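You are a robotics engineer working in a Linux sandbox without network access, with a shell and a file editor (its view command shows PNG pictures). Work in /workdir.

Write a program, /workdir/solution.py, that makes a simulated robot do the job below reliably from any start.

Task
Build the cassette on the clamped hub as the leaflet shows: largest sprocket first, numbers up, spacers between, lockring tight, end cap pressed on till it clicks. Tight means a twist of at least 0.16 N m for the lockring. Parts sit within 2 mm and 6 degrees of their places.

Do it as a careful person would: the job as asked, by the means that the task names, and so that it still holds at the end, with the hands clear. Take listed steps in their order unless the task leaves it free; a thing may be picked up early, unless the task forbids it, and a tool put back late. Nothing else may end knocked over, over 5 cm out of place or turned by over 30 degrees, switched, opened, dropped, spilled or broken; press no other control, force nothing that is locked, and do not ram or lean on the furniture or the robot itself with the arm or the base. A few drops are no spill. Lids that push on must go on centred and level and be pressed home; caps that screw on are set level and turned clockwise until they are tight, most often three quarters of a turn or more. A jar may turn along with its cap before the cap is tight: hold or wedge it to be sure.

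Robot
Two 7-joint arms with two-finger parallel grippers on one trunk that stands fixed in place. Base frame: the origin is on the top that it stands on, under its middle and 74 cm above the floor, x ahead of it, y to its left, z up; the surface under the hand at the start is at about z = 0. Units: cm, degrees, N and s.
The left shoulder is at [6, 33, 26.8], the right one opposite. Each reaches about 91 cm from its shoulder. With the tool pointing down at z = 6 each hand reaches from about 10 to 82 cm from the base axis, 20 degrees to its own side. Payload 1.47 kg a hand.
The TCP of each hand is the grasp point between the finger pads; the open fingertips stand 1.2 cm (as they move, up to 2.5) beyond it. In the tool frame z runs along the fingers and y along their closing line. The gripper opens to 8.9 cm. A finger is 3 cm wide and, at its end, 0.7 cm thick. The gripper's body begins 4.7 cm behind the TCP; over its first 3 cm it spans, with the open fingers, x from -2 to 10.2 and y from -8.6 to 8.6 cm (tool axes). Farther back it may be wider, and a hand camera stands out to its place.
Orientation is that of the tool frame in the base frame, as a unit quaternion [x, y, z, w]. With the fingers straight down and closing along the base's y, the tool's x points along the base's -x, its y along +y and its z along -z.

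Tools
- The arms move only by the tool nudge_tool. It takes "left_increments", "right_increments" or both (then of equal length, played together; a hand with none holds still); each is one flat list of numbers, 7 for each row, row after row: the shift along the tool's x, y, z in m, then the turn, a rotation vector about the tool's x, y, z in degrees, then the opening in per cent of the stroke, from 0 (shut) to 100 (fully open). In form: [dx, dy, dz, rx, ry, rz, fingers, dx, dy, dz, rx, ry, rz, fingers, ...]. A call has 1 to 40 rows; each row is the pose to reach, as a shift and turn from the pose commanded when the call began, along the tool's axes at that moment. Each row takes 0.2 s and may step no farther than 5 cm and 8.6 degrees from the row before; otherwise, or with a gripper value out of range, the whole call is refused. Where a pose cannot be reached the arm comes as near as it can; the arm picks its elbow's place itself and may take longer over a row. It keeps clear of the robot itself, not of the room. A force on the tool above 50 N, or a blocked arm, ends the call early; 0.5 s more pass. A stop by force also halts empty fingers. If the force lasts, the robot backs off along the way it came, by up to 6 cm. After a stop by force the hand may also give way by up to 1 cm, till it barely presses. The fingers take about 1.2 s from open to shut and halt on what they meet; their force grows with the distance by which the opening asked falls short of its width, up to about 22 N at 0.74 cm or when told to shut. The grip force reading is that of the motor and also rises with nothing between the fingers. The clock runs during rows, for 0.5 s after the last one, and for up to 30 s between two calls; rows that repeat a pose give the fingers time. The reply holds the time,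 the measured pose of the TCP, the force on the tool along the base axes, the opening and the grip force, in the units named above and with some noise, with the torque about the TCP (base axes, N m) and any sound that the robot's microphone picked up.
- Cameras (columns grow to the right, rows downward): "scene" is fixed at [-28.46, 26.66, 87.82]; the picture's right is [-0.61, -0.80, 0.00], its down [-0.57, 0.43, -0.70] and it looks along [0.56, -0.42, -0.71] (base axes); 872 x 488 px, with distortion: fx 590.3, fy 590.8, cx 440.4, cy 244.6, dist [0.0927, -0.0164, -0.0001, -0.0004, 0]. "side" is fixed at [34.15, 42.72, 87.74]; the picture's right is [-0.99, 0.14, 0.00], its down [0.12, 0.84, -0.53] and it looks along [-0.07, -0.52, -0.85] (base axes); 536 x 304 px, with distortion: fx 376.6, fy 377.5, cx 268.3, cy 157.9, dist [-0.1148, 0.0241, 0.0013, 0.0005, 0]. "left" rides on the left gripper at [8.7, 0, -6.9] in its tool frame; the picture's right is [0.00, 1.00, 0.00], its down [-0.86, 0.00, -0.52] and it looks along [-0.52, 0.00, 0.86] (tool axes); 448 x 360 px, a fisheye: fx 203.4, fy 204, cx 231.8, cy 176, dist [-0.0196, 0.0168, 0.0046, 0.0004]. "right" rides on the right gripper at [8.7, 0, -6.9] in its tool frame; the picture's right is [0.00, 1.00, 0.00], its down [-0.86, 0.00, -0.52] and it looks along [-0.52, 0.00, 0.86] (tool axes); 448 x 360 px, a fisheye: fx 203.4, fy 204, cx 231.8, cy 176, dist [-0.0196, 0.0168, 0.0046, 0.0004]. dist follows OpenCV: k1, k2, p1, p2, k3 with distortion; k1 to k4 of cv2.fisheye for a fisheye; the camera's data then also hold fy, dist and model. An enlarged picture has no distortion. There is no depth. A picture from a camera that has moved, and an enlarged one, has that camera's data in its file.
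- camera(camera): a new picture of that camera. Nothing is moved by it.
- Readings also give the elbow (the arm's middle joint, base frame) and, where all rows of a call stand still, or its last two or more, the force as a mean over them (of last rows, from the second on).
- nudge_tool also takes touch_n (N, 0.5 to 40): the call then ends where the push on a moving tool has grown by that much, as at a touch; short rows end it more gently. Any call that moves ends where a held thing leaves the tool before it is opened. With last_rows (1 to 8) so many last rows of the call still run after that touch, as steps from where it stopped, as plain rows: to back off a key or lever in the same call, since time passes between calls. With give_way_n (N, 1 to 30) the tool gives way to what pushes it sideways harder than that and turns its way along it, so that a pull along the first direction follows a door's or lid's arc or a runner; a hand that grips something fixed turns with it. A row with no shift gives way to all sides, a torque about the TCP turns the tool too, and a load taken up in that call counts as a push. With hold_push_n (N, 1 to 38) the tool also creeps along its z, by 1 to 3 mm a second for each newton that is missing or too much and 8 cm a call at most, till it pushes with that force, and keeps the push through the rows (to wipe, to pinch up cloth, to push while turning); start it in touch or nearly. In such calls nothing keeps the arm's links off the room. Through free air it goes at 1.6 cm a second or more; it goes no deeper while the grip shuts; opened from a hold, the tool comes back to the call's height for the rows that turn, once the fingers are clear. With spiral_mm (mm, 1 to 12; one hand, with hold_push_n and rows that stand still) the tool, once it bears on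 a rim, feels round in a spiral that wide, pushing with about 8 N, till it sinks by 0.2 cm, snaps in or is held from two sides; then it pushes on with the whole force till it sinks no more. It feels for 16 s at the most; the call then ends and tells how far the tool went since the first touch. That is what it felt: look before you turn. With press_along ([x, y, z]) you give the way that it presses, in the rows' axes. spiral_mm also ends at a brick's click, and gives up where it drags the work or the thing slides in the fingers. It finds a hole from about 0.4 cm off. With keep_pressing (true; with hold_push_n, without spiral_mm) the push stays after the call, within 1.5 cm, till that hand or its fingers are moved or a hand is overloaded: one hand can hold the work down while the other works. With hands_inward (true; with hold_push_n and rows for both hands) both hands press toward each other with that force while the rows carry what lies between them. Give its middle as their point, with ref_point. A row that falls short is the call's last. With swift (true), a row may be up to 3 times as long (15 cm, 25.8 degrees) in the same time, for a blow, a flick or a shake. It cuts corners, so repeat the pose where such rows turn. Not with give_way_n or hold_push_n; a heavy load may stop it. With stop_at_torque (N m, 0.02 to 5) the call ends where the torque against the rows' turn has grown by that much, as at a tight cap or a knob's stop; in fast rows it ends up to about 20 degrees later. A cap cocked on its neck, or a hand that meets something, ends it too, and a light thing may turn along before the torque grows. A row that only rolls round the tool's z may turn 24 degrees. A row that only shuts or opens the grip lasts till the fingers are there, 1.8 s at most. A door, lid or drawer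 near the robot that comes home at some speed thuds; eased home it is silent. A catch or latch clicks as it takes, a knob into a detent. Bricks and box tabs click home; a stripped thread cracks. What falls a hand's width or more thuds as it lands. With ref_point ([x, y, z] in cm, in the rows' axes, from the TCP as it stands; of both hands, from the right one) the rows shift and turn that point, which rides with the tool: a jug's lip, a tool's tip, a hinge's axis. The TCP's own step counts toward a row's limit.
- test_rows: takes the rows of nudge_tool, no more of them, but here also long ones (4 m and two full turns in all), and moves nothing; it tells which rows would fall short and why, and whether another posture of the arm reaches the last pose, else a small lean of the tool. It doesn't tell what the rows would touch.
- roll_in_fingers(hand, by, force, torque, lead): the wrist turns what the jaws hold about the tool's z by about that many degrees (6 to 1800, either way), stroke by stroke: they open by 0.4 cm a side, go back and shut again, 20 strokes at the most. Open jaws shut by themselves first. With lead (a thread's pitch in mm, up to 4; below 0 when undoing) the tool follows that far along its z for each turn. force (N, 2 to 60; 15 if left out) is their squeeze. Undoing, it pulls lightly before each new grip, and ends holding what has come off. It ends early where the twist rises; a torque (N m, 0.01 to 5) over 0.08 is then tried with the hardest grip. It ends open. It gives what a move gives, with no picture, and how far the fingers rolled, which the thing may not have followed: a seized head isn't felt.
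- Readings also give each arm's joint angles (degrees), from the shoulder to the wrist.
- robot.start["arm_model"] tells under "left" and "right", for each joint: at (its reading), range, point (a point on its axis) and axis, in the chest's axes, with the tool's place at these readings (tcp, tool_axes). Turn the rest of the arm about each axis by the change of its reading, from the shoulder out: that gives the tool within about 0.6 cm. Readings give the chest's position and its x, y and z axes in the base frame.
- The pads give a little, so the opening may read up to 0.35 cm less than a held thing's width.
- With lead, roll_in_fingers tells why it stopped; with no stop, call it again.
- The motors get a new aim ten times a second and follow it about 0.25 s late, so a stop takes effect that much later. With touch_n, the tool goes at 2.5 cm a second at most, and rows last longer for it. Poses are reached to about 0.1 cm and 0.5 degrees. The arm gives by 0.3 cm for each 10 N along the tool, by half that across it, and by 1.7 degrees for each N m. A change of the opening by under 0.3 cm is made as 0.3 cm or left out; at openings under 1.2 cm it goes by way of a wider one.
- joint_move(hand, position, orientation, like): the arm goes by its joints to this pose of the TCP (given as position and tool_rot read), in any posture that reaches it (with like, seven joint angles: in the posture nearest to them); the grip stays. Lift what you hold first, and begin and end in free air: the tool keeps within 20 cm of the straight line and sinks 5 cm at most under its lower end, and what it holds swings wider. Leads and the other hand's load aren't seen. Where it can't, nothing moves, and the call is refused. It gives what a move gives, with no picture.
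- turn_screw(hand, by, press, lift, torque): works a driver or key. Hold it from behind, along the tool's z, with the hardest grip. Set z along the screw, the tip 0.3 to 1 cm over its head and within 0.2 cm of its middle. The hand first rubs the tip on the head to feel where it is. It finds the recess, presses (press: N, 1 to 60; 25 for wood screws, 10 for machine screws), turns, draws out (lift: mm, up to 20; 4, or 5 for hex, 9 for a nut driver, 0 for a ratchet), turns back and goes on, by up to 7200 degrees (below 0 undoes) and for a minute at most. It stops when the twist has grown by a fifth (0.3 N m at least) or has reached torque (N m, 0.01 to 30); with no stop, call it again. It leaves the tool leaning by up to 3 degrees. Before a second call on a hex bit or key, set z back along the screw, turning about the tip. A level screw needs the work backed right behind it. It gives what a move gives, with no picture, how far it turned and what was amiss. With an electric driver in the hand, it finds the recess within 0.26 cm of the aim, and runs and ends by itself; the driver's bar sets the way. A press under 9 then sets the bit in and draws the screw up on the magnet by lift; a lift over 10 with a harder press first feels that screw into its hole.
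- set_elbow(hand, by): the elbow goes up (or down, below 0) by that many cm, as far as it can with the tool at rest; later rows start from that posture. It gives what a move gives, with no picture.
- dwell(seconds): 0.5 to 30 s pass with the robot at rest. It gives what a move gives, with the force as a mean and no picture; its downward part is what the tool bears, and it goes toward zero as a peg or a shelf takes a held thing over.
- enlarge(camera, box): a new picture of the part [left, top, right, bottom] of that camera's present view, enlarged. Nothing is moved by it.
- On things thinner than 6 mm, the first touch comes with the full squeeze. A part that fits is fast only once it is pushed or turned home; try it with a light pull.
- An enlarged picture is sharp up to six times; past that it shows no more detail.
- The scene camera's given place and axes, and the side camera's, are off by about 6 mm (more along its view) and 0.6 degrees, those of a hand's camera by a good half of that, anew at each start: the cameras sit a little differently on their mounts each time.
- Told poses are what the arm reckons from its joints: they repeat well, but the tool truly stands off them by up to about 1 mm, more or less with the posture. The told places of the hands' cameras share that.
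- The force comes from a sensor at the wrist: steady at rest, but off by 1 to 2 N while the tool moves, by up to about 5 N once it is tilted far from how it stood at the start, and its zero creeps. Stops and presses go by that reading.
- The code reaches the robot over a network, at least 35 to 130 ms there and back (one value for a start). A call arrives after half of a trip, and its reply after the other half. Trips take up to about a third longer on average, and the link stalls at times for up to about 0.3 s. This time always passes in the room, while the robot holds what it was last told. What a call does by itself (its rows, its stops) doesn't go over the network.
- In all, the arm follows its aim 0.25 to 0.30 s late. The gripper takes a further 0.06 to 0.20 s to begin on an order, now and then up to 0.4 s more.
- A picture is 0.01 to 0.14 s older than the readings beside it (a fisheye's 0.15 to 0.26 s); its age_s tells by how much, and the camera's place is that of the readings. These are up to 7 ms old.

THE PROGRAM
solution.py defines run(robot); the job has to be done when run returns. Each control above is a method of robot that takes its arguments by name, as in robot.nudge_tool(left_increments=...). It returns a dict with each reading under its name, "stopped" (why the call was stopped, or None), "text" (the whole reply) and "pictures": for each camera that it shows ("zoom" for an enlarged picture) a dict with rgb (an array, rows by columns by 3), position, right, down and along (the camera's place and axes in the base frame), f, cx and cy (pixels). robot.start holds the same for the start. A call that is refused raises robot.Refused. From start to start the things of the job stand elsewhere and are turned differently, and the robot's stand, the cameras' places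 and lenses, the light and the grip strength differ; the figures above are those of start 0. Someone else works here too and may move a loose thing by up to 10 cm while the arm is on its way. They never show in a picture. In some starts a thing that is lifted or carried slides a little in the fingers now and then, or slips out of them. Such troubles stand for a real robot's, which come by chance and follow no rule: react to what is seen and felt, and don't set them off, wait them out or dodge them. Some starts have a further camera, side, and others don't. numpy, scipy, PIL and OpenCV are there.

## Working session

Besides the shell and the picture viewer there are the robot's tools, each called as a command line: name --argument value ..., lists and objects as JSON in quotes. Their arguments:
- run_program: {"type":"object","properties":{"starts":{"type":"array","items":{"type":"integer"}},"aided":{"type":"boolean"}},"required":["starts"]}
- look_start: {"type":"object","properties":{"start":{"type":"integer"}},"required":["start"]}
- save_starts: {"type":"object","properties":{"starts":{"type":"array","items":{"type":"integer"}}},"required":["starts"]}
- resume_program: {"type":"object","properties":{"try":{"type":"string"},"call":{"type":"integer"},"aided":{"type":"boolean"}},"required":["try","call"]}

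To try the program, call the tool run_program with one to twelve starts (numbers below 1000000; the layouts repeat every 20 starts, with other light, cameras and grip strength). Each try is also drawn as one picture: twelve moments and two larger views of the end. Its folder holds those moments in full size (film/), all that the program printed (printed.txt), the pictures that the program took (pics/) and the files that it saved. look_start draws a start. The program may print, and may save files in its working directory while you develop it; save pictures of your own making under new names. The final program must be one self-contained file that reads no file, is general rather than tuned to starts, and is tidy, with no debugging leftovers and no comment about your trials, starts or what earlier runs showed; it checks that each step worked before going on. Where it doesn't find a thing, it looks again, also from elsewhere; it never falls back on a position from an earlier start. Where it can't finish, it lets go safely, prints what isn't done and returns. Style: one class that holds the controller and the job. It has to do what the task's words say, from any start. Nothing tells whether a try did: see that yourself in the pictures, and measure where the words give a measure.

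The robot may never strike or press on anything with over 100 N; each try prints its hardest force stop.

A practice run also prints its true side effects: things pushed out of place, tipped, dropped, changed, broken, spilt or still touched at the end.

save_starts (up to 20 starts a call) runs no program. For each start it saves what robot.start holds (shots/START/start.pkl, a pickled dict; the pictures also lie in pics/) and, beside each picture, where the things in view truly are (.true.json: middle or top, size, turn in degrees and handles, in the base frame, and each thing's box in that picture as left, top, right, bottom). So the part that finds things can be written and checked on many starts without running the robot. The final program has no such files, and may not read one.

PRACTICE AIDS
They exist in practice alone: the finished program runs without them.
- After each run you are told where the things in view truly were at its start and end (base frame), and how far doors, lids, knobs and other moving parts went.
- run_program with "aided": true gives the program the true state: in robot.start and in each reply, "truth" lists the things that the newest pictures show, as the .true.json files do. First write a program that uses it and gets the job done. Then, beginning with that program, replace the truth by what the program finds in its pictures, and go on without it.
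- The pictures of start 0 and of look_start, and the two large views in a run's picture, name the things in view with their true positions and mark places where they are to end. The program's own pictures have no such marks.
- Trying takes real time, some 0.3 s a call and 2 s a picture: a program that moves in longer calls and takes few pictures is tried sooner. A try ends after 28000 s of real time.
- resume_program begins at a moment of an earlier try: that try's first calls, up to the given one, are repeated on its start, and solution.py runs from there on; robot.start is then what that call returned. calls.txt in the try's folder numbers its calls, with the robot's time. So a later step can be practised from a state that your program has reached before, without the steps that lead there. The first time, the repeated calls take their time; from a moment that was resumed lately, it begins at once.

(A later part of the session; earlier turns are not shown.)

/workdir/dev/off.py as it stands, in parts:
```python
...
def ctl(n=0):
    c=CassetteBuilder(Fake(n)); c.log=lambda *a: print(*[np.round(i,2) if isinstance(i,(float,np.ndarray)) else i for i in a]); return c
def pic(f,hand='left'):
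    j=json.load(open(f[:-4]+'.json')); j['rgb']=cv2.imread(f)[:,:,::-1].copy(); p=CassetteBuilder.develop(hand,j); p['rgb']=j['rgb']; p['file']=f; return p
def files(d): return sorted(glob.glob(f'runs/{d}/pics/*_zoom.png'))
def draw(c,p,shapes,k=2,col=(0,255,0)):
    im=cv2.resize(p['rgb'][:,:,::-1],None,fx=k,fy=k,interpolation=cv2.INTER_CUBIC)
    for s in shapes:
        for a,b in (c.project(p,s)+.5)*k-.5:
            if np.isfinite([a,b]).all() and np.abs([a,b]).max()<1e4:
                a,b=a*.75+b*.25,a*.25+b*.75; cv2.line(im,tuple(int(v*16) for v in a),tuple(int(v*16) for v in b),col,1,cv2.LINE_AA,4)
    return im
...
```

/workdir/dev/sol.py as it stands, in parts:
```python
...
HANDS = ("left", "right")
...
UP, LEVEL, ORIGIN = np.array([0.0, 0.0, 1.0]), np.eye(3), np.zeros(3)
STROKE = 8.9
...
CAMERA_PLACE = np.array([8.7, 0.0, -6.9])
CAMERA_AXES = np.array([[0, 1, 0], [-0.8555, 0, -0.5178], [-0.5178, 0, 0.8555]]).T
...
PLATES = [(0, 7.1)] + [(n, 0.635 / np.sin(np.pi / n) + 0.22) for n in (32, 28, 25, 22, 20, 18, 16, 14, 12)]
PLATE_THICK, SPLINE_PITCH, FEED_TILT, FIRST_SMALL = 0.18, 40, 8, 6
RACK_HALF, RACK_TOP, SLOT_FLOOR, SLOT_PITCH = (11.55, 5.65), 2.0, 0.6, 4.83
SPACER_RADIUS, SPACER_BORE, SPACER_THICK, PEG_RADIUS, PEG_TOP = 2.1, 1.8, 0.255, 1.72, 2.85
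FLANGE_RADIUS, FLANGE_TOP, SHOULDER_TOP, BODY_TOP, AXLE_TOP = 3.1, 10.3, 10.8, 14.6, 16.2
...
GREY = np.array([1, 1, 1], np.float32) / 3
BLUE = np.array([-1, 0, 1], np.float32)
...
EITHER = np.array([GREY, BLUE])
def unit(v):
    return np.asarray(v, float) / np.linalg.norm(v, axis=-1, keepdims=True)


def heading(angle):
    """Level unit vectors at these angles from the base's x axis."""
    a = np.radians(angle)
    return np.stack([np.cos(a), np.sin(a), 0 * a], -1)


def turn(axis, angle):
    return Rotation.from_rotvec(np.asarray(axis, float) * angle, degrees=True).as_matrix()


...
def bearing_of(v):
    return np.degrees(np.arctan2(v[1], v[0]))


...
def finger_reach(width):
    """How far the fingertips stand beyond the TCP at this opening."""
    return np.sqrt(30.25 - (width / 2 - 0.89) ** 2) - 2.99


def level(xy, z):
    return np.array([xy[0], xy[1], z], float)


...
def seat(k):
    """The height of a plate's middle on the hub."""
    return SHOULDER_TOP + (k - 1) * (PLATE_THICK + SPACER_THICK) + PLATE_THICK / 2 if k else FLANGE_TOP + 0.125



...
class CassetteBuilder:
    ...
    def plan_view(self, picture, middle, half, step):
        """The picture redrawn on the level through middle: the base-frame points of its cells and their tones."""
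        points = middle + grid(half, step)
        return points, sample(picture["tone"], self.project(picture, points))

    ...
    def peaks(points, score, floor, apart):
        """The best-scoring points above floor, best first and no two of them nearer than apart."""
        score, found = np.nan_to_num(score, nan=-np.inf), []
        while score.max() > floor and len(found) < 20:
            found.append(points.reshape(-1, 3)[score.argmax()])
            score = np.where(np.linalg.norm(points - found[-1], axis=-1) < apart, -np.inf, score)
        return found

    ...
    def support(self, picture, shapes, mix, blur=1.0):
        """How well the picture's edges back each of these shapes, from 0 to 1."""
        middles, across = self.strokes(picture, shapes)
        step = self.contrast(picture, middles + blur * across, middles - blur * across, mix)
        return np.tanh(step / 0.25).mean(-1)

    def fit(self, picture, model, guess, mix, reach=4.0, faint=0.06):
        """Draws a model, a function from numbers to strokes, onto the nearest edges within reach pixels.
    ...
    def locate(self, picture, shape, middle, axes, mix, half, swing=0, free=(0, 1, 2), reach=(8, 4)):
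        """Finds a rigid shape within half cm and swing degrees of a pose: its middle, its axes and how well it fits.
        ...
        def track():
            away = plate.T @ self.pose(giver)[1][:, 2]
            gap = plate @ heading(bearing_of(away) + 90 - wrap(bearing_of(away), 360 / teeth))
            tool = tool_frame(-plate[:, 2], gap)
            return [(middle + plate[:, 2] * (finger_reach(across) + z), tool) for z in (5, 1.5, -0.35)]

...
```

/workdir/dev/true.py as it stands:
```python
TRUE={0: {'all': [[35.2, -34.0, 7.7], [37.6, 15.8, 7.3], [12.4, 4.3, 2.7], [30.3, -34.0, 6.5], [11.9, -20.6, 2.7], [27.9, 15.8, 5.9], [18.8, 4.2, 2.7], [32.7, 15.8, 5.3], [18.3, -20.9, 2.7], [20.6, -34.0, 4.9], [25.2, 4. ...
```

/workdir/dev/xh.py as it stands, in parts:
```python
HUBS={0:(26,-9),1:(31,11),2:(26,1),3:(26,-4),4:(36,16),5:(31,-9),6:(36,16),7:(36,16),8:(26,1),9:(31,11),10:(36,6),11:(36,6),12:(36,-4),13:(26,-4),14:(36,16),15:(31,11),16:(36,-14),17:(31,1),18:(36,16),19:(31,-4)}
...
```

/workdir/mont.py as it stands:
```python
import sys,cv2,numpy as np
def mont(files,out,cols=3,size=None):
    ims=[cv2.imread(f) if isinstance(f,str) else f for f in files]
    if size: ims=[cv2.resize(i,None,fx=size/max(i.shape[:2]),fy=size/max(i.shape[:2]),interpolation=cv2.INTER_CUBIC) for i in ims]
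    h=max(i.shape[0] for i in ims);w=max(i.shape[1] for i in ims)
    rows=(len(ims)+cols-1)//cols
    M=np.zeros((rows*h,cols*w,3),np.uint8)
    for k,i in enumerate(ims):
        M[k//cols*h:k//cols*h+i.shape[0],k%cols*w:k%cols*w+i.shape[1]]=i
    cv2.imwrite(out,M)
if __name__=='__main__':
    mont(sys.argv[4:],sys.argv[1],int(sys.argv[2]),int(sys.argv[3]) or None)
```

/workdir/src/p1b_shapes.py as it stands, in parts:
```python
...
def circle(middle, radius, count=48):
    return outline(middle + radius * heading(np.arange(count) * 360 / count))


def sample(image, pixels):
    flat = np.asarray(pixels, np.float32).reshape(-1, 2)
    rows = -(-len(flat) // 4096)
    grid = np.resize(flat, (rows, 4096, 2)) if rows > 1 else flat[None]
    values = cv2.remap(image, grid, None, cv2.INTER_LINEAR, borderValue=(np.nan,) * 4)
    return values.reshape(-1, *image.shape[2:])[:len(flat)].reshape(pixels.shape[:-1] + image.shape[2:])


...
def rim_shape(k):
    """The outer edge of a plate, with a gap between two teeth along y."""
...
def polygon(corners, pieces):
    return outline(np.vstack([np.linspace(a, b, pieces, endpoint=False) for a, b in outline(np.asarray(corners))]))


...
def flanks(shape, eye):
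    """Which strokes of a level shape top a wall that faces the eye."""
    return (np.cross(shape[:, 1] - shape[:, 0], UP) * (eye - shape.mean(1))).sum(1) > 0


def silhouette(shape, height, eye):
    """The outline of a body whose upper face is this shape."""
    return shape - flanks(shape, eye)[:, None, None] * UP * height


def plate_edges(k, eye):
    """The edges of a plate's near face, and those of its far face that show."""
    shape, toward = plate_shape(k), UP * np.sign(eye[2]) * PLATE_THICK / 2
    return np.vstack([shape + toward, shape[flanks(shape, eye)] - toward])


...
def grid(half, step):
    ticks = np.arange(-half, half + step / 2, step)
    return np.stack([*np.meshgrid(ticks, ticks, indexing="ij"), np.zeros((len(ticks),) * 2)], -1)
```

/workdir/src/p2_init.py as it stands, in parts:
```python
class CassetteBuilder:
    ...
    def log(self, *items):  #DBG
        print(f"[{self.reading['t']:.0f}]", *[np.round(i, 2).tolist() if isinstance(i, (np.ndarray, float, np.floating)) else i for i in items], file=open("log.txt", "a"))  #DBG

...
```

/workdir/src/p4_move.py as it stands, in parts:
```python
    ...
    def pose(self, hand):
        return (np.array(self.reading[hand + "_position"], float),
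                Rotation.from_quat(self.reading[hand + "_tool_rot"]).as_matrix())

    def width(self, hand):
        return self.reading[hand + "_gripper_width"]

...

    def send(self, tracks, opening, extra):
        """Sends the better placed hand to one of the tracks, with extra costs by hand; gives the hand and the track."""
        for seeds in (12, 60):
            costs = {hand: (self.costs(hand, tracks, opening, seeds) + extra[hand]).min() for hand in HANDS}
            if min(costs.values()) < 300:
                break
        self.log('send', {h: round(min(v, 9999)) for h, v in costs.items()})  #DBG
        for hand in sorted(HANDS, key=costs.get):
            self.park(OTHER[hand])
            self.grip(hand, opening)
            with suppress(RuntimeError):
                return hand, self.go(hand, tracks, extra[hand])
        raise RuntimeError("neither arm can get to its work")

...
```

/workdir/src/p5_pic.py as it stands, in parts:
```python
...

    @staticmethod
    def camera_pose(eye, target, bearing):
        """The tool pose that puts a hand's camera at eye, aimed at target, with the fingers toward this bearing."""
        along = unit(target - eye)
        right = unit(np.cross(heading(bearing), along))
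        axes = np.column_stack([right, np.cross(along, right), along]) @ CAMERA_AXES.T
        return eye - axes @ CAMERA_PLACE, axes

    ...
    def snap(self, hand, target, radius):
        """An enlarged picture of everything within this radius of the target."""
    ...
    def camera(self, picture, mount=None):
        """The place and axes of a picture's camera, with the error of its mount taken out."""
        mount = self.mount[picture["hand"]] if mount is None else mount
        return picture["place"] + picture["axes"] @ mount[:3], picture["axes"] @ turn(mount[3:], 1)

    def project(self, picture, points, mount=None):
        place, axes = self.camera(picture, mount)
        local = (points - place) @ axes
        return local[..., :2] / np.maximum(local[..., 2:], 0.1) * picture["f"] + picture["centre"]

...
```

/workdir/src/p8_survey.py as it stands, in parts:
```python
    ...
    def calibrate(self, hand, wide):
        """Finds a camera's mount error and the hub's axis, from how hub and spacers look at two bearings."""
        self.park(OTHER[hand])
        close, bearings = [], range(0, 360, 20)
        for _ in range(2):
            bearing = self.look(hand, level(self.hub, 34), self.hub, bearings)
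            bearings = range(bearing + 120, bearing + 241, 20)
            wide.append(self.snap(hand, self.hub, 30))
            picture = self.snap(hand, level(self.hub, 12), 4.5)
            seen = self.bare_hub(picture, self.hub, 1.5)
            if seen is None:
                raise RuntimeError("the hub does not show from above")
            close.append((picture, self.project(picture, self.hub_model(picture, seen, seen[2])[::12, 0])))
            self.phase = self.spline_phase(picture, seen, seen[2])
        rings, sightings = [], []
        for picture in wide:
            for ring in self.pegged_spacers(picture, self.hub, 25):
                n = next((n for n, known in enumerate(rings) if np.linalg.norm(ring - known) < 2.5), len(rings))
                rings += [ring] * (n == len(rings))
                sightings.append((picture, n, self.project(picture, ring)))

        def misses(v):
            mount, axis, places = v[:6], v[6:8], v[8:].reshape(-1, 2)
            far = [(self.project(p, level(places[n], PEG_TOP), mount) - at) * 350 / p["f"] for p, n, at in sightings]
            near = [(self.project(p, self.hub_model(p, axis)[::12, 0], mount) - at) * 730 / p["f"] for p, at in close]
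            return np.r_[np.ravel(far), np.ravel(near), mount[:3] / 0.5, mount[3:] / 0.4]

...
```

View /workdir/v/a.png

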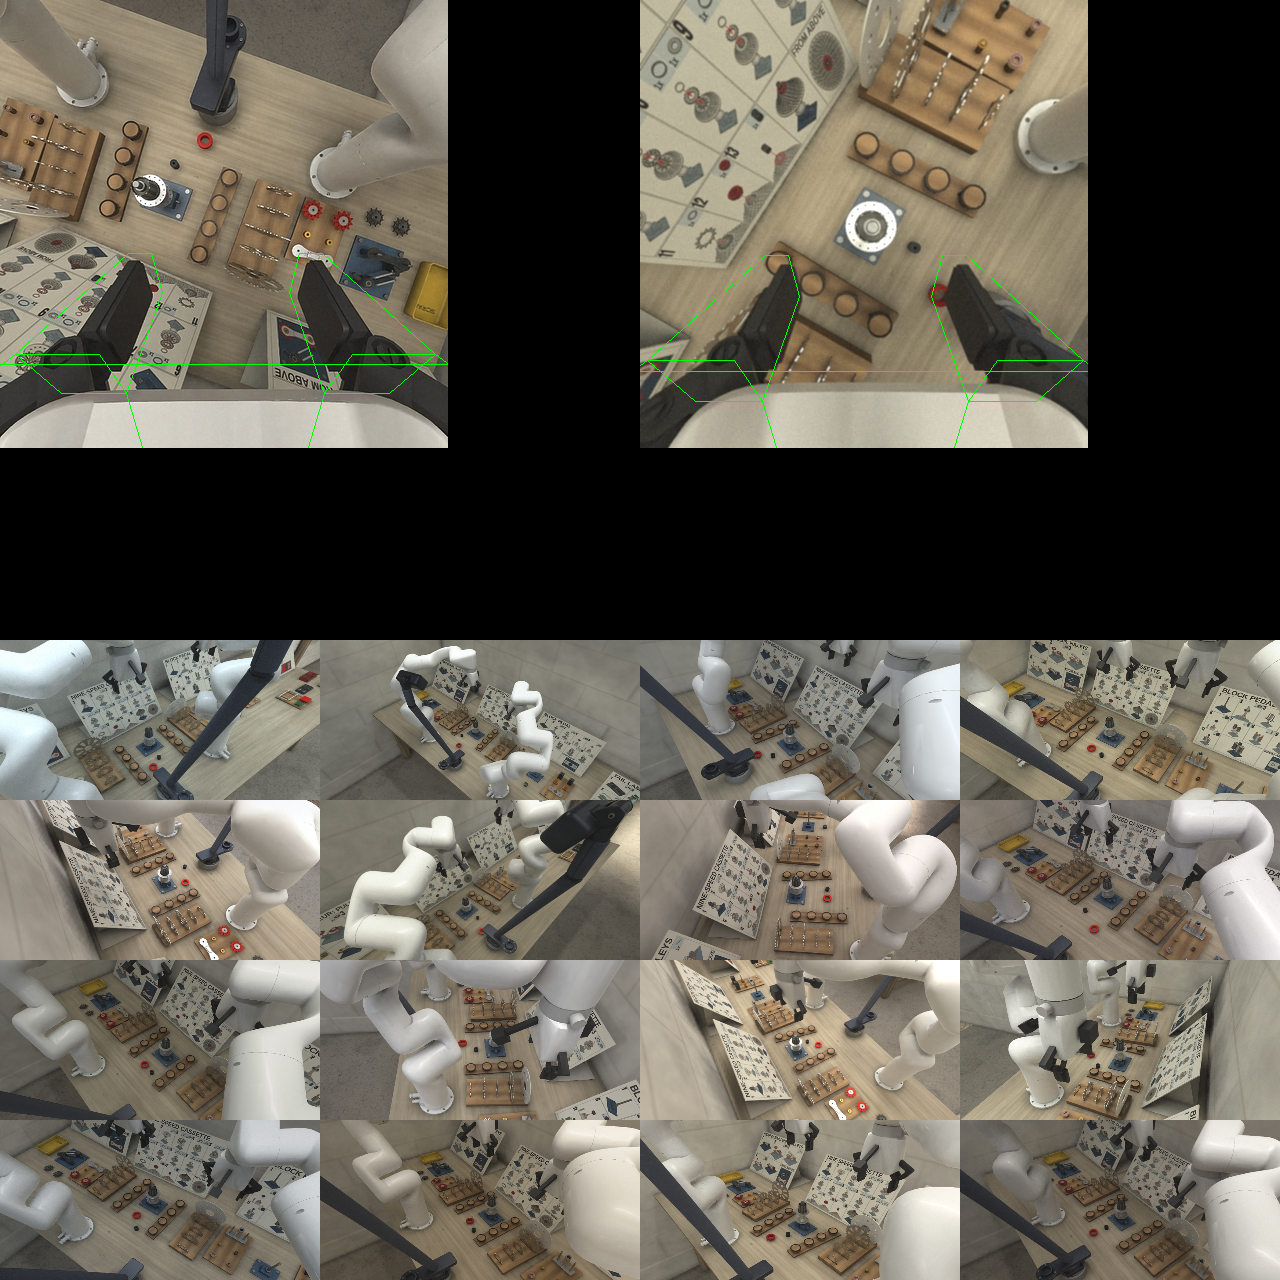

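```bash
cd /workdir; python3 - <<'E'
s=open('src/p5_pic.py').read()
s=s.replace('''    @staticmethod
    def develop(''','''    def wide_snap(self, hand, target, radius):
        """A picture for searching, with the hand's own fingers and body blanked out."""
        picture = self.snap(hand, target, radius)
        p, axes = self.pose(hand)
        half, tip = self.width(hand) / 2, finger_reach(self.width(hand))
        side = [(half - 0.2, tip + 0.2), (half + 1.1, tip + 0.2), (half - 0.2, tip - 5), (half + 3.5, tip - 6.5)]
        fingers = [[(x, s * y, z) for x in (-1.7, 1.7) for y, z in side] for s in (1, -1)]
        body = [(x, y, z) for x, z in ((2.8, -4.7), (-2, -4.7), (4.5, -8)) for y in (-12, 12)]
        for corners in fingers + [body]:
            pixels = self.project(picture, p + np.array(corners) @ axes.T).astype(np.int32)
            cv2.fillConvexPoly(picture["tone"], cv2.convexHull(pixels), (np.nan,) * 3)
        return picture

    def overview(self, eye, target, radius):
        """A picture for searching, taken by whichever hand gets to eye more easily."""
        hand, _ = self.send([[self.camera_pose(eye, target, b)] for b in range(0, 360, 20)], STROKE)
        return self.wide_snap(hand, target, radius)

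    @staticmethod
    def develop(''')
open('src/p5_pic.py','w').write(s)
s=open('src/p4_move.py').read()
s=s.replace('''    def send(self, tracks, opening, extra):
        """Sends the better placed hand to one of the tracks, with extra costs by hand; gives the hand and the track."""
''','''    def send(self, tracks, opening, extra=0.0):
        """Sends the better placed hand to one of the tracks; gives both. Extra costs may differ by hand."""
        extra = extra if isinstance(extra, dict) else dict.fromkeys(HANDS, extra)
''')
open('src/p4_move.py','w').write(s)
E
cat > src/p7_find.py <<'E'

    # ------------------------------------------------------------------ finding things

    def hub_guesses(self, pictures):
        """Places where pictures from above show a bright flange over a blue vice, the likeliest first."""
        step, score = 0.25, 0
        apart = np.linalg.norm(grid(4.5, step), axis=-1)
        flange, around, vice = (apart > 2.1) & (apart < 3.0), (apart > 3.3) & (apart < 4.2), apart < 4.5
        for picture in pictures:
            for z, mix, pattern in ((FLANGE_TOP, GREY, flange / flange.sum() - around / around.sum()),
                                    (1.0, BLUE, 2 * vice / vice.sum())):
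                points, tone = self.plan_view(picture, level((28, 0), z), 27, step)
                score += cv2.filter2D(np.nan_to_num(tone @ mix - np.nanmedian(tone @ mix)), -1, pattern)
        return self.peaks(points * [1, 1, 0], np.where(points[..., 0] < 43, score, 0), 0.3, 4)

    def hub_model(self, xy, rise=0.0, flange=True):
        """The circles of the hub as seen from above; rise lifts them, to allow for the camera's height."""
        rings = [(0.855, 14.8, -1), (0.593, 16.1, 1), (0.5, AXLE_TOP, -1)] + [(FLANGE_RADIUS, FLANGE_TOP, -1)] * flange
        return np.vstack([circle(level(xy, z + rise), radius)[:, ::way] for radius, z, way in rings])

    def bare_hub(self, picture, guess):
        """The hub's axis and how much nearer it looks than it should, in a picture from above; None if not there."""
        spots = level(guess, 0) + grid(1.5, 0.1).reshape(-1, 3)
        flange = circle(UP * FLANGE_TOP, FLANGE_RADIUS)[:, ::-1]
        spot = spots[self.support(picture, flange + spots[:, None, None], GREY, 0.2 * picture["f"] / 24).argmax()]
        values, _ = self.fit(picture, lambda v: flange + v, spot, GREY, 10)
        values, share = self.fit(picture, lambda v: self.hub_model(v, v[2]), values, GREY, 3)
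        self.log('bare hub', values, share)  #DBG
        return values if share > 0.6 else None

    def spline_phase(self, picture, xy, rise):
        """The bearing of one of the hub's splines, from the bright spots that their ends make."""
        angles = np.arange(360)
        ring = np.array([1.565, 1.59])[:, None, None] * heading(angles) + level(xy, BODY_TOP + rise)
        tone = (sample(picture["tone"], self.project(picture, ring)) @ GREY).mean(0)
        return np.angle(tone @ np.exp(2j * np.pi * angles / SPLINE_PITCH), deg=True) * SPLINE_PITCH / 360

    def pegged_spacers(self, picture):
        """The top middles of the spacers that a picture shows on their pegs."""
        step, eye = 0.15, self.camera(picture)[0]
        points, tone = self.plan_view(picture, level(self.hub, PEG_TOP), 30, step)
        grey = np.nan_to_num(tone @ GREY, nan=float(np.nanmean(tone)))
        apart = np.hypot(*np.mgrid[-17:18, -17:18]) * step
        pattern = -np.exp(-0.5 * ((apart - (SPACER_RADIUS + PEG_RADIUS) / 2) / 0.2) ** 2)
        score = cv2.matchTemplate(grey, pattern.astype(np.float32), cv2.TM_CCOEFF_NORMED)
        found = []
        for guess in self.peaks(points[17:-17, 17:-17], score, 0.5, 3.5):
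            shape = np.vstack([silhouette(circle(guess, SPACER_RADIUS), 0.2, eye), circle(guess, PEG_RADIUS)[:, ::-1]])
            shift, share = self.fit(picture, lambda v: shape + level(v, 0), (0, 0), GREY, 2.5)
            if share > 0.6:
                found.append(guess + level(shift, 0))
        return found

    def rack_guesses(self, pictures):
        """Middles and yaws of the wooden boards that may be racks, nearest to the hub first."""
        step = 0.3
        views = [self.plan_view(picture, level(self.hub, RACK_TOP), 51, step) for picture in pictures]
        blue = np.ma.masked_invalid([tone @ BLUE for _, tone in views])
        wood = np.clip((np.ma.median(blue, (1, 2))[:, None, None] - blue) / 0.25, 0, 1).mean(0).filled(0)
        yaws, scores, points = np.arange(-45, 46, 3), [], views[0][0]
        for yaw in yaws:
            out = (np.abs(grid(14.4, step) @ turn(UP, yaw))[..., :2] - RACK_HALF).max(-1)
            inside, margin = out < 0, (out > 0.2) & (out < 1.2)
            scores.append(cv2.filter2D(wood.astype(np.float32), -1, inside / inside.sum() - margin / margin.sum()))
        found = self.peaks(points, np.max(scores, 0), 0.35, 9)
        return [(p, yaws[np.argmax(scores, 0)[(points == p).all(-1)][0]])
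                for p in sorted(found, key=lambda p: np.linalg.norm(p - self.hub))]

    def slots(self, picture, middle, yaw):
        """The floors of a rack's slots, each with the axes of a plate that stands in it with its number to the robot."""
        axes = turn(UP, yaw)
        corners = np.array([(1, -1, 0), (1, 1, 0), (-1, 1, 0), (-1, -1, 0)]) * (*RACK_HALF, 0)
        shape = silhouette(polygon(corners, 16), RACK_TOP, self.eye(picture, middle, axes))
        middle, axes, share = self.locate(picture, shape, middle, axes, BLUE, 2.4, 8, (0, 1, 5))
        self.log('rack', middle, bearing_of(axes[:, 0]), share)  #DBG
        standing = np.column_stack([-UP, -axes[:, 1], -axes[:, 0]])
        return [(level(middle + axes[:, 0] * SLOT_PITCH * n, SLOT_FLOOR), standing) for n in range(-2, 3)]

    def showing(self, picture, k, middle, axes):
        """The edges of a standing plate that show above the rack, in its own axes."""
        shape = plate_edges(k, self.eye(picture, middle, axes))
        return shape[(shape @ axes[2] + middle[2]).min(1) > RACK_TOP]

    def standing_plate(self, picture, k, middle, axes, half):
        """Finds a plate that stands within half cm of a pose: its middle, its axes and how well it fits."""
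        shape = self.showing(picture, k, middle, axes)
        middle = self.locate(picture, shape @ axes.T, middle, LEVEL, EITHER, half, free=(0, 1), reach=[3])[0]
        return self.locate(picture, shape, middle, axes, EITHER, 0.1, 4, range(6), reach=(4, 2))

    def find_plate(self, picture, k, middle, axes, half, swing):
        shape = plate_edges(k, self.eye(picture, middle, axes))
        return self.locate(picture, shape, middle, axes, EITHER, half, swing, range(6))

    def find_axle(self, picture):
        shape = self.hub_model(ORIGIN, flange=False)
        return self.locate(picture, shape, self.axis[picture["hand"]], LEVEL, GREY, 0.6, free=(0, 1), reach=[3])[0]

    def find_stack(self, hand):
        """The hub's axis as this hand's camera sees it now, by the near rims of the plates that are on it."""
        guess = self.axis[hand]
        picture = self.snap(hand, level(guess, 11.5), 7.5)
        eye, rims = self.eye(picture, guess), []
        for k, yaw in self.stacked.items():
            rim = rim_shape(k) @ turn(UP, yaw).T + UP * (seat(k) + PLATE_THICK / 2)
            rim = rim[unit(rim.mean(1)[:, :2]) @ unit(eye[:2]) > -0.35]
            rims += [rim, rim[flanks(rim, eye)] - UP * PLATE_THICK]
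        axis, _, share = self.locate(picture, np.vstack(rims), guess, LEVEL, EITHER, 0.3, reach=[3])
        self.log('stack', axis - guess, share)  #DBG
        return axis if share > 0.25 else guess
E
cat > dev/t15.py <<'E'
from off import *
from xh import HUBS
def setup(n):
    c=ctl(n); P=[pic(f) for f in files(f'014_start{n}')]
    k=[i for i,p in enumerate(P) if p['f']<300]
    for i,p in enumerate(P): p['hand']='left' if i==0 or i>=k[4] else 'right'
    W=[P[i] for i in k]; Z=[P[i+1] for i in k[2:]]
    for p in W:
        # mask
        axes=p['axes']@CAMERA_AXES.T; pp=p['place']-axes@CAMERA_PLACE
        c.snap=lambda *a: p; c.pose=lambda h:(pp,axes); c.width=lambda h:8.9; c.wide_snap('left',0,0)
    t=time.time(); print(n,'hub',np.array(c.hub_guesses(W[:2]))[:4,:2].tolist(),HUBS[n],time.time()-t)
    c.hub=np.array([*HUBS[n],0.])
    for h in HANDS:
        wide=[p for p in W if p['hand']==h]; zs=[z for z in Z if z['hand']==h]; it=iter([x for pair in zip(wide[1:],zs) for x in pair])
        c.park=lambda h:0; c.look=lambda *a:0; c.snap=lambda *a: next(it); c.wide_snap=c.snap; c.calibrate(h,wide[:1])
    return c,P,W
if __name__=='__main__':
  ims=[]
  for n in (0,3,4,16):
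    c,P,W=setup(n)
    t=time.time(); G=c.rack_guesses(W); print([(p[:2].round(1).tolist(),int(y)) for p,y in G],time.time()-t)
    R=[i for i,p in enumerate(P) if 450<p['f']<600 and p['place'][2]>36.5]
    for i,ks in zip(R,([9,5,7,2,0],[8,6,3,4,1])):
        p=P[i]; pl=TRUE[n]['plates']; mid=np.mean([pl[k][0] for k in ks],0); g=min(G,key=lambda g:np.linalg.norm(g[0][:2]-mid[:2]))
        sl=c.slots(p,*g); sp=grid(.3,.075).reshape(-1,3); t=time.time(); shp=[]
        for (foot,axes),kk in zip(sl,ks):
            S=np.array([c.support(p,(c.showing(p,k,foot+UP*PLATES[k][1],axes)@axes.T+foot+UP*PLATES[k][1])[::2]+sp[:,None,None],EITHER).max() for k in range(10)])
            m,a,sh=c.standing_plate(p,kk,foot+UP*PLATES[kk][1],axes,0.4); shp.append(c.showing(p,kk,m,a)@a.T+m)
            print('   ',kk,S,'OK' if S.argmax()==kk else 'BAD',round(sh,2),(foot-pl[kk][0])[:2],m-pl[kk][0],np.degrees(a[:,2]-pl[kk][1]).round())
        if n==3: ims.append(draw(c,p,shp,1))
        for q in P[i+1:i+5]:
            if q['place'][2]>36.5 or q['f']<300: break
            for kk in (ks[0],ks[-1]):
                m0=np.array(pl[kk][0]); 
                if np.linalg.norm(c.project(q,m0)-q['centre'])>60: continue
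                m,a,sh=c.standing_plate(q,kk,m0+[.5,-.4,0],axes,1.5); print('      close',kk,c.eye(q,m0,axes),round(sh,2),m-m0,np.degrees(a[:,2]-pl[kk][1]).round(1))
                if n==3: ims.append(draw(c,q,[c.showing(q,kk,m,a)@a.T+m],1))
  mont(ims,'v/a.png',3)
E
sed -i 's/self.bare_hub(picture, self.hub, 1.5)/self.bare_hub(picture, self.hub)/; s/self.hub_model(picture, seen/self.hub_model(seen/; s/self.hub_model(p, axis)/self.hub_model(axis)/; s/self.pegged_spacers(picture, self.hub, 25)/self.pegged_spacers(picture)/; s/wide.append(self.snap(/wide.append(self.wide_snap(/' src/p8_survey.py
sed -i '/^def rack_shape/,/^$/d' src/p1b_shapes.py
python3 dev/t15.py 2>&1 | grep -v "bare hub"
```

```text
0 hub [[26.0, -9.0], [22.0, -6.5], [30.25, -8.5], [25.5, -4.25]] (26, -9) 0.03193402290344238
calib left [-0.06  0.12 -0.87 -0.08  0.14  0.06 25.93 -8.96] -19.74
calib right [ 0.1   0.26  0.32 -0.14  0.23 -0.01 25.77 -8.96] -19.85
[([22.1, 1.2], 0), ([25.1, -33.0], 3), ([27.5, 15.3], 0), ([25.4, -46.8], 0)] 0.2684197425842285
rack [ 25.63 -33.96   2.  ] 0.02 0.56
    9 [0.2  0.17 0.22 0.27 0.32 0.36 0.35 0.48 0.62 0.74] OK 0.58 [0.21 0.04] [-0.12  0.07  0.81] [ 0. -0. -3.]
    5 [0.22 0.24 0.2  0.27 0.36 0.42 0.34 0.33 0.33 0.28] OK 0.71 [0.2  0.04] [-0.04  0.02  0.1 ] [ 0. -0.  2.]
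    7 [0.22 0.2  0.23 0.22 0.2  0.26 0.32 0.54 0.37 0.26] OK 0.8 [0.23 0.04] [-0.11  0.02  0.14] [0. 0. 2.]
    2 [0.22 0.2  0.46 0.3  0.27 0.24 0.26 0.3  0.3  0.31] OK 0.72 [0.16 0.04] [ 0.03  0.06 -0.1 ] [ 0. -0.  2.]
    0 [0.37 0.14 0.18 0.17 0.2  0.2  0.19 0.21 0.28 0.36] OK 0.61 [0.09 0.05] [-0.2   0.07  0.2 ] [ 0. -0.  2.]
rack [28.23 15.94  2.  ] 0.35 0.47
    8 [0.22 0.19 0.22 0.25 0.31 0.37 0.38 0.5  0.57 0.59] BAD 0.68 [0.37 0.18] [ 0.18  0.07 -0.49] [ 0. -0.  2.]
    6 [0.24 0.2  0.18 0.19 0.24 0.31 0.48 0.38 0.28 0.22] OK 0.82 [0.3  0.21] [0.05 0.11 0.02] [ 0. -0.  2.]
    3 [0.27 0.2  0.29 0.45 0.32 0.36 0.31 0.34 0.34 0.39] OK 0.77 [0.33 0.14] [ 0.13  0.03 -0.01] [ 0. -0.  2.]
    4 [0.25 0.22 0.24 0.27 0.49 0.34 0.31 0.33 0.31 0.27] OK 0.76 [0.36 0.17] [ 0.16  0.06 -0.08] [ 0. -0.  2.]
    1 [0.25 0.58 0.34 0.23 0.27 0.29 0.34 0.33 0.35 0.36] OK 0.71 [0.29 0.2 ] [0.1  0.09 0.02] [ 0. -0.  2.]
3 hub [[25.75, -4.25], [23.25, -1.0], [21.25, -5.0], [30.0, -4.5]] (26, -4) 0.02467966079711914
calib left [ 0.02  0.02  0.39  0.08  0.1   0.11 25.8  -4.13] -19.84
calib right [-0.5  -0.24 -0.34 -0.25 -0.    0.01 25.86 -3.98] -19.96
[([28.1, -27.7], 3), ([25.7, 20.6], 0), ([24.8, -41.8], 0)] 0.2343742847442627
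rack [ 28.27 -28.72   2.  ] 2.8 0.48
    9 [0.18 0.14 0.2  0.25 0.3  0.35 0.33 0.46 0.61 0.71] OK 0.53 [ 0.25 -0.05] [-0.16  0.23  1.03] [ 0. -0. -2.]
    5 [0.2  0.22 0.19 0.25 0.35 0.39 0.35 0.33 0.34 0.3 ] OK 0.62 [ 0.24 -0.06] [ 0.05 -0.06 -0.08] [0. 0. 2.]
    7 [0.2  0.19 0.2  0.19 0.19 0.25 0.29 0.47 0.35 0.25] OK 0.71 [ 0.27 -0.02] [-0.03 -0.    0.04] [0. 0. 2.]
    2 [0.2  0.17 0.43 0.26 0.25 0.22 0.25 0.29 0.29 0.31] OK 0.61 [0.29 0.01] [ 0.17  0.03 -0.11] [0. 0. 2.]
    0 [0.36 0.14 0.17 0.17 0.18 0.19 0.19 0.22 0.28 0.34] OK 0.44 [ 0.22 -0.05] [-0.04 -0.06  0.23] [0. 0. 2.]
rack [25.67 21.03  2.  ] 0.0 0.47
    8 [0.24 0.25 0.24 0.26 0.3  0.37 0.37 0.52 0.56 0.58] BAD 0.71 [0.21 0.03] [ 0.04 -0.08 -0.61] [ 0. -0.  2.]
    6 [0.21 0.2  0.18 0.19 0.23 0.3  0.45 0.34 0.25 0.22] OK 0.81 [0.24 0.03] [ 0.   -0.1  -0.02] [ 0. -0.  2.]
    3 [0.28 0.22 0.32 0.5  0.36 0.39 0.33 0.35 0.32 0.36] OK 0.8 [0.17 0.03] [-0.02 -0.1  -0.04] [0. 0. 2.]
    4 [0.24 0.22 0.24 0.28 0.5  0.35 0.31 0.34 0.32 0.29] OK 0.78 [0.3  0.03] [ 0.1  -0.09 -0.08] [ 0. -0.  2.]
    1 [0.26 0.6  0.32 0.22 0.27 0.29 0.33 0.32 0.34 0.35] OK 0.75 [0.23 0.03] [ 0.06 -0.09  0.  ] [ 0. -0.  2.]
4 hub [[35.25, 15.5], [31.5, 14.0], [36.75, 11.75], [39.5, 14.75]] (36, 16) 0.024312734603881836
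calib left [ 0.15 -0.36 -0.28 -0.02  0.35 -0.06 35.85 15.91] -19.94
calib right [ 0.07  0.03 -0.01 -0.32  0.43  0.33 35.75 16.08] -19.63
[([35.4, 39.7], 0), ([37.8, -7.7], 0), ([34.8, -22.1], 3)] 0.20508670806884766
rack [37.94 -8.08  2.  ] -0.82 0.47
    9 [0.19 0.13 0.18 0.24 0.3  0.35 0.33 0.45 0.6  0.73] OK 0.63 [0.12 0.08] [-0.14  0.55  0.17] [ 0. -0. -7.]
    5 [0.24 0.25 0.2  0.28 0.43 0.49 0.4  0.39 0.44 0.36] OK 0.79 [0.11 0.09] [-0.1   0.13 -0.04] [ 0. -0.  2.]
    7 [0.2  0.19 0.2  0.2  0.2  0.26 0.33 0.54 0.39 0.24] OK 0.83 [0.24 0.12] [-0.08  0.15  0.09] [ 0. -0.  2.]
    2 [0.21 0.18 0.49 0.29 0.27 0.23 0.26 0.3  0.3  0.3 ] OK 0.77 [0.17 0.05] [ 0.03  0.08 -0.11] [ 0. -0.  2.]
    0 [0.39 0.13 0.16 0.16 0.18 0.16 0.16 0.19 0.27 0.34] OK 0.77 [0.1  0.08] [-0.2   0.1   0.16] [ 0. -0.  2.]
rack [35.66 41.01  2.  ] 0.01 0.47
    8 [0.24 0.23 0.23 0.26 0.31 0.38 0.37 0.5  0.56 0.6 ] BAD 0.54 [0.2  0.01] [-0.09  0.08  0.03] [0. 0. 3.]
    6 [0.2  0.19 0.18 0.18 0.24 0.3  0.45 0.36 0.26 0.23] OK 0.75 [0.23 0.01] [-0.   -0.09 -0.09] [0. 0. 2.]
    3 [0.27 0.21 0.3  0.47 0.33 0.36 0.31 0.35 0.32 0.35] OK 0.79 [0.16 0.01] [-0.01 -0.11 -0.11] [0. 0. 2.]
    4 [0.25 0.21 0.24 0.27 0.49 0.35 0.3  0.34 0.32 0.29] OK 0.75 [0.29 0.02] [ 0.09 -0.11 -0.13] [0. 0. 2.]
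    1 [0.27 0.58 0.35 0.24 0.27 0.3  0.31 0.34 0.35 0.36] OK 0.75 [0.22 0.02] [ 0.05 -0.1  -0.05] [ 0. -0.  2.]
16 hub [[35.75, -14.0], [35.75, -10.0], [32.0, -11.75], [39.75, -11.0]] (36, -14) 0.02705216407775879
calib left [  0.21  -0.27  -0.21   0.02   0.22  -0.06  35.88 -13.98] 19.93
calib right [ -0.16   0.08  -0.28  -0.01   0.11  -0.03  35.75 -13.99] -19.87
[([35.4, 10.6], 0), ([30.0, -38.0], 9), ([34.5, -51.8], 3)] 0.22918319702148438
rack [ 30.67 -39.12   2.  ] 4.74 0.47
    9 [0.17 0.13 0.18 0.24 0.3  0.35 0.33 0.43 0.59 0.71] OK 0.46 [0.16 0.01] [-0.19  0.44  0.47] [ 0. -0. -6.]
    5 [0.23 0.24 0.21 0.26 0.38 0.45 0.36 0.35 0.39 0.34] OK 0.74 [ 0.15 -0.01] [-0.03  0.   -0.16] [0. 0. 2.]
    7 [0.2  0.19 0.2  0.2  0.18 0.23 0.31 0.52 0.35 0.24] OK 0.82 [ 0.17 -0.02] [-0.14 -0.    0.04] [0. 0. 2.]
    2 [0.21 0.19 0.43 0.26 0.23 0.21 0.23 0.27 0.27 0.27] OK 0.72 [ 0.18 -0.02] [ 0.03  0.01 -0.09] [0. 0. 2.]
    0 [0.39 0.14 0.17 0.17 0.19 0.19 0.18 0.21 0.27 0.34] OK 0.79 [0.09 0.08] [-0.21  0.1   0.16] [0. 0. 2.]
rack [35.72 11.    2.  ] 0.05 0.47
    8 [0.27 0.25 0.24 0.27 0.31 0.37 0.36 0.49 0.55 0.59] BAD 0.59 [ 0.26 -0.01] [-0.04 -0.02  0.07] [ 0. -1.  3.]
    6 [0.22 0.21 0.19 0.2  0.23 0.3  0.45 0.36 0.28 0.25] OK 0.77 [ 0.29 -0.  ] [ 0.07  0.05 -0.12] [ 0. -0.  2.]
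    3 [0.28 0.22 0.3  0.45 0.33 0.35 0.31 0.34 0.31 0.32] OK 0.76 [ 0.22 -0.  ] [ 0.06  0.06 -0.14] [ 0. -0.  2.]
    4 [0.26 0.22 0.25 0.27 0.47 0.35 0.3  0.34 0.32 0.29] OK 0.76 [0.35 0.  ] [ 0.14  0.07 -0.14] [ 0. -0.  2.]
    1 [0.26 0.59 0.37 0.26 0.29 0.3  0.31 0.34 0.35 0.35] OK 0.73 [0.28 0.01] [ 0.12  0.07 -0.09] [ 0. -0.  2.]
```

```bash
cd /workdir; python3 - <<'E'
s=open('dev/t15.py').read()
s=s.replace("            if q['place'][2]>36.5 or q['f']<300: break\n","            if q['f']<300 or q is P[R[1]]: break\n").replace("print('   ',kk,S,","0 and print('   ',kk,S,").replace(">60: continue",">150: continue").replace("if n==3: ims.append(draw(c,p,shp,1))","")
open('dev/t15.py','w').write(s)
E
python3 dev/t15.py 2>&1 | grep  "close"; python3 - <<'E'
import sys; sys.path.insert(0,'/workdir/dev')
from off import *
for f in files('014_start3'): p=pic(f); print(f[-12:],p['f'],p['place'])
E
```

```text
      close 0 [-22.83   8.28   0.16] 0.47 [ 0.58 -1.    0.41] [ 0.   0.7 -1.4]
      close 1 [-23.39  -9.03  -0.11] 0.43 [0.27 0.34 3.47] [ 0.  -0.1 -0.5]
      close 0 [-23.11   9.07  -0.56] 0.42 [ 0.35 -0.98 -0.36] [-0.   1.1  0.7]
      close 1 [-22.3    8.57   0.1 ] 0.43 [ 0.3  -0.43  1.01] [ 0.   0.  -0.8]
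      close 0 [-22.99   8.6    0.06] 0.4 [ 0.55 -0.06  0.58] [ 0.   1.5 -0.7]
      close 1 [-22.63  -9.    -0.21] 0.44 [0.27 0.84 2.5 ] [ 0. -0.  0.]
      close 8 [-22.23  -8.97  -0.22] 0.59 [0.08 0.3  2.36] [ 0.  -0.2  0.7]
      close 0 [-23.31   8.73  -0.24] 0.5 [ 0.37  1.17 -0.01] [-0.   0.5 -0.2]
      close 1 [-22.59   9.02   0.04] 0.37 [0.4  0.06 0.03] [ 0.  -0.1 -0.6]
      close 8 [-22.19   9.1    0.07] 0.47 [ 0.14 -0.15  0.37] [ 0.   0.3 -0.1]
004_zoom.png 187.1 [27.02 11.91 47.03]
009_zoom.png 187.1 [ 27.   -11.98  46.95]
013_zoom.png 194.4 [26.   -3.91 33.94]
014_zoom.png 1077.8 [26.   -3.91 33.94]
019_zoom.png 195.5 [26.   -4.08 33.94]
020_zoom.png 1079.5 [26.   -4.08 33.94]
025_zoom.png 499.5 [ 14.07 -29.37  37.99]
029_zoom.png 507.7 [ 38.18 -36.88  30.65]
032_zoom.png 475.7 [ 31.19 -37.22  30.61]
039_zoom.png 194.8 [25.97 -4.11 33.92]
040_zoom.png 1069.7 [25.97 -4.11 33.92]
043_zoom.png 194.4 [25.99 -4.13 34.01]
045_zoom.png 1079.5 [25.99 -4.13 34.  ]
048_zoom.png 499.5 [11.39 20.88 38.02]
053_zoom.png 528.1 [35.02 12.21 29.92]
055_zoom.png 495.3 [28.02 12.25 29.9 ]
063_zoom.png 904.8 [15.77 29.55 25.86]
065_zoom.png 853.7 [22.82 29.53 25.87]
```

```bash
cd /workdir; cat > dev/t16.py <<'E'
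from t15 import *
ims=[]
for n in (0,3,4,16):
    c,P,W=setup(n); pl=TRUE[n]['plates']
    for q in P:
        if q['f']<400 or q['place'][2]>33: continue
        kk=min((0,1,8,9),key=lambda k:np.linalg.norm(c.project(q,np.array(pl[k][0]))-224))
        m0=np.array(pl[kk][0]); f=np.array(pl[kk][1]); axes=np.column_stack([-UP,np.cross(UP,f),f])
        if abs(c.eye(q,m0,axes)[2])<2: continue
        m,a,sh=c.standing_plate(q,kk,m0+[.5,-.4,0],axes,1.5); print('      close',kk,c.eye(q,m0,axes),round(sh,2),m-m0,np.degrees(a[:,2]-f).round(1),np.linalg.det(axes))
        if n==3: ims.append(draw(c,q,[c.showing(q,kk,m,a)@a.T+m],1))
mont(ims,'v/a.png',3)
E
python3 dev/t16.py | grep close
```

```text
      close 0 [-22.83   8.27   7.1 ] 0.46 [-0.08  0.11 -0.13] [0.  0.1 1.4] 1.0
      close 1 [-23.4   -9.07   6.97] 0.38 [ 0.11  0.05 -0.06] [0.  0.6 0.6] 1.0
      close 8 [-22.98  -9.06  -7.01] 0.82 [0.1  0.13 0.06] [ 0.  -0.4  2.1] 1.0
      close 0 [-23.07   9.05   6.47] 0.27 [-0.04 -0.13  0.14] [-0.   0.1  0.4] 0.99993725
      close 1 [-22.28   8.53   7.1 ] 0.32 [ 0.04 -0.17 -0.03] [ 0.  -0.2  0.4] 1.0
      close 8 [-21.85  -8.31  -7.04] 0.81 [ 0.   -0.11 -0.05] [ 0.  -0.2  1.8] 1.0
      close 0 [-22.98   8.65   7.05] 0.43 [-0.1   0.12 -0.11] [0.  0.1 1.4] 0.9999062900000002
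      close 9 [-22.62   8.67  -6.99] 0.84 [-0.16  0.11  0.08] [-0.  -0.1 -0. ] 0.9999062900000002
      close 1 [-22.64  -8.96   6.75] 0.34 [ 0.09 -0.01 -0.02] [0.  0.  0.3] 1.0
      close 8 [-22.29  -8.99  -7.25] 0.79 [0.07 0.   0.05] [ 0.  -0.1  2.2] 1.0
      close 0 [-23.19   8.7    6.9 ] 0.41 [-0.02  0.19 -0.13] [ 0.1 -0.1  2.4] 1.00001828
      close 1 [-22.53   8.98   7.07] 0.36 [ 0.15  0.03 -0.09] [ 0.  -0.2  0.3] 1.0
      close 8 [-22.25   9.02  -6.97] 0.81 [ 0.11 -0.04  0.15] [ 0.  -0.1  2.2] 1.0
```

View /workdir/v/a.png

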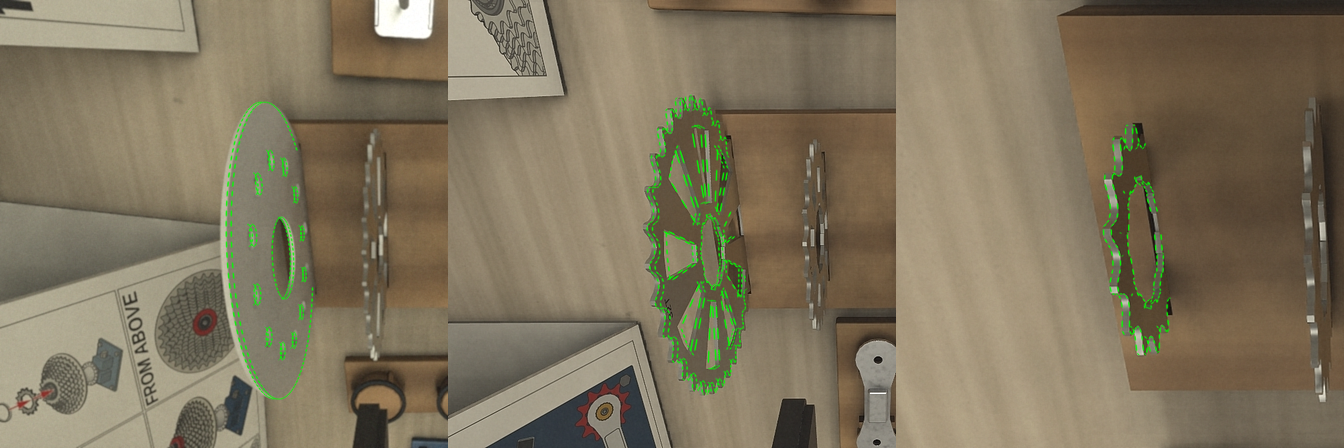

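```bash
cd /workdir; grep -h "touched at\|on hub\|] press\|spacer tips\|small at\|] ring\|] peg" runs/02[2-7]*/log.txt | cut -c1-110 | awk '{$1="";print}' | sort | awk 'NR%2==0' | head -90
```

```text
 peg [18.29, -20.89, 2.78] 0.85
 small at 0.13 [-0.2, -0.7, -0.7]
```

```bash
cd /workdir; grep -h "touched at\|on hub\|] press\|spacer tips\|small at\|] ring\|] peg" runs/0[12]*/log.txt | cut -c1-110 | awk '{$1="";print}' | sort | awk 'NR%2==0' | head -100
```

```text
 on hub 0 [-0.05, 0.01, 0.12] [0.18, -0.0] 0.0 0.89
 on hub 1 [0.01, -0.02, 2.93] [1.06, -0.56] 0.02 0.35
 on hub 2 [0.01, -0.0, -0.07] [0.23, 0.14] 0.01 0.53
 on hub 3 [-0.0, 0.0, 1.19] [-2.03, -11.6] -0.11 0.69
 on hub 4 [0.01, 0.01, 0.01] [0.16, -0.76] -0.38 0.48
 on hub 5 [-0.01, -0.02, 0.66] [-1.58, -9.54] 0.06 0.58
 on hub 6 [0.01, 0.0, 0.86] [0.94, 0.81] 0.03 0.5
 on hub 8 [0.0, -0.02, 0.18] [0.38, 0.4] 0.25 0.57
 peg [11.86, -20.57, 2.79] 0.9
 peg [18.29, -20.89, 2.78] 0.85
 peg [18.89, 4.24, 2.77] 0.9
 peg [24.74, -21.1, 2.76] 0.92
 peg [25.68, 27.04, 2.75] 0.92
 peg [31.03, -21.41, 2.79] 0.92
 peg [39.16, 28.37, 2.87] 0.08
 press 1 0.0
 press 2 -0.03
 press 3 0.0
 press 5 -0.03
 press 6 -0.04
 press 7 -0.09
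 ring [-0.01, 0.09, 1.35] [0.2, -0.0] 0.86
 ring [-0.04, 0.06, 1.37] [-0.18, 0.27] 0.86
 ring [-0.07, 0.02, 1.42] [-0.06, -0.22] 0.92
 ring [0.0, 0.02, 1.29] [0.05, -0.18] 0.84
 ring [0.04, -0.02, 1.32] [0.25, -0.16] 0.88
 ring [0.07, 0.06, 1.51] [-0.45, 0.26] 0.84
 ring middle at [25.74, -8.98, 15.47]
 small at -0.05 [-1.5, -0.6, 0.5]
 small at 0.13 [-0.2, -0.7, -0.7]
 spacer tips -0.0 [-0.8, -0.7, 1.2]
 spacer tips -0.02 [-0.4, 0.0, 0.7]
 spacer tips -0.04 [-1.3, 0.3, 4.2]
 spacer tips 0.0 [-1.0, -0.5, 0.6]
 spacer tips 0.03 [-0.1, -0.5, 0.8]
 spacer tips 1.1 [-0.2, -0.7, 0.1]
 spacer tips 4.83 [-0.8, -0.1, 0.2]
```

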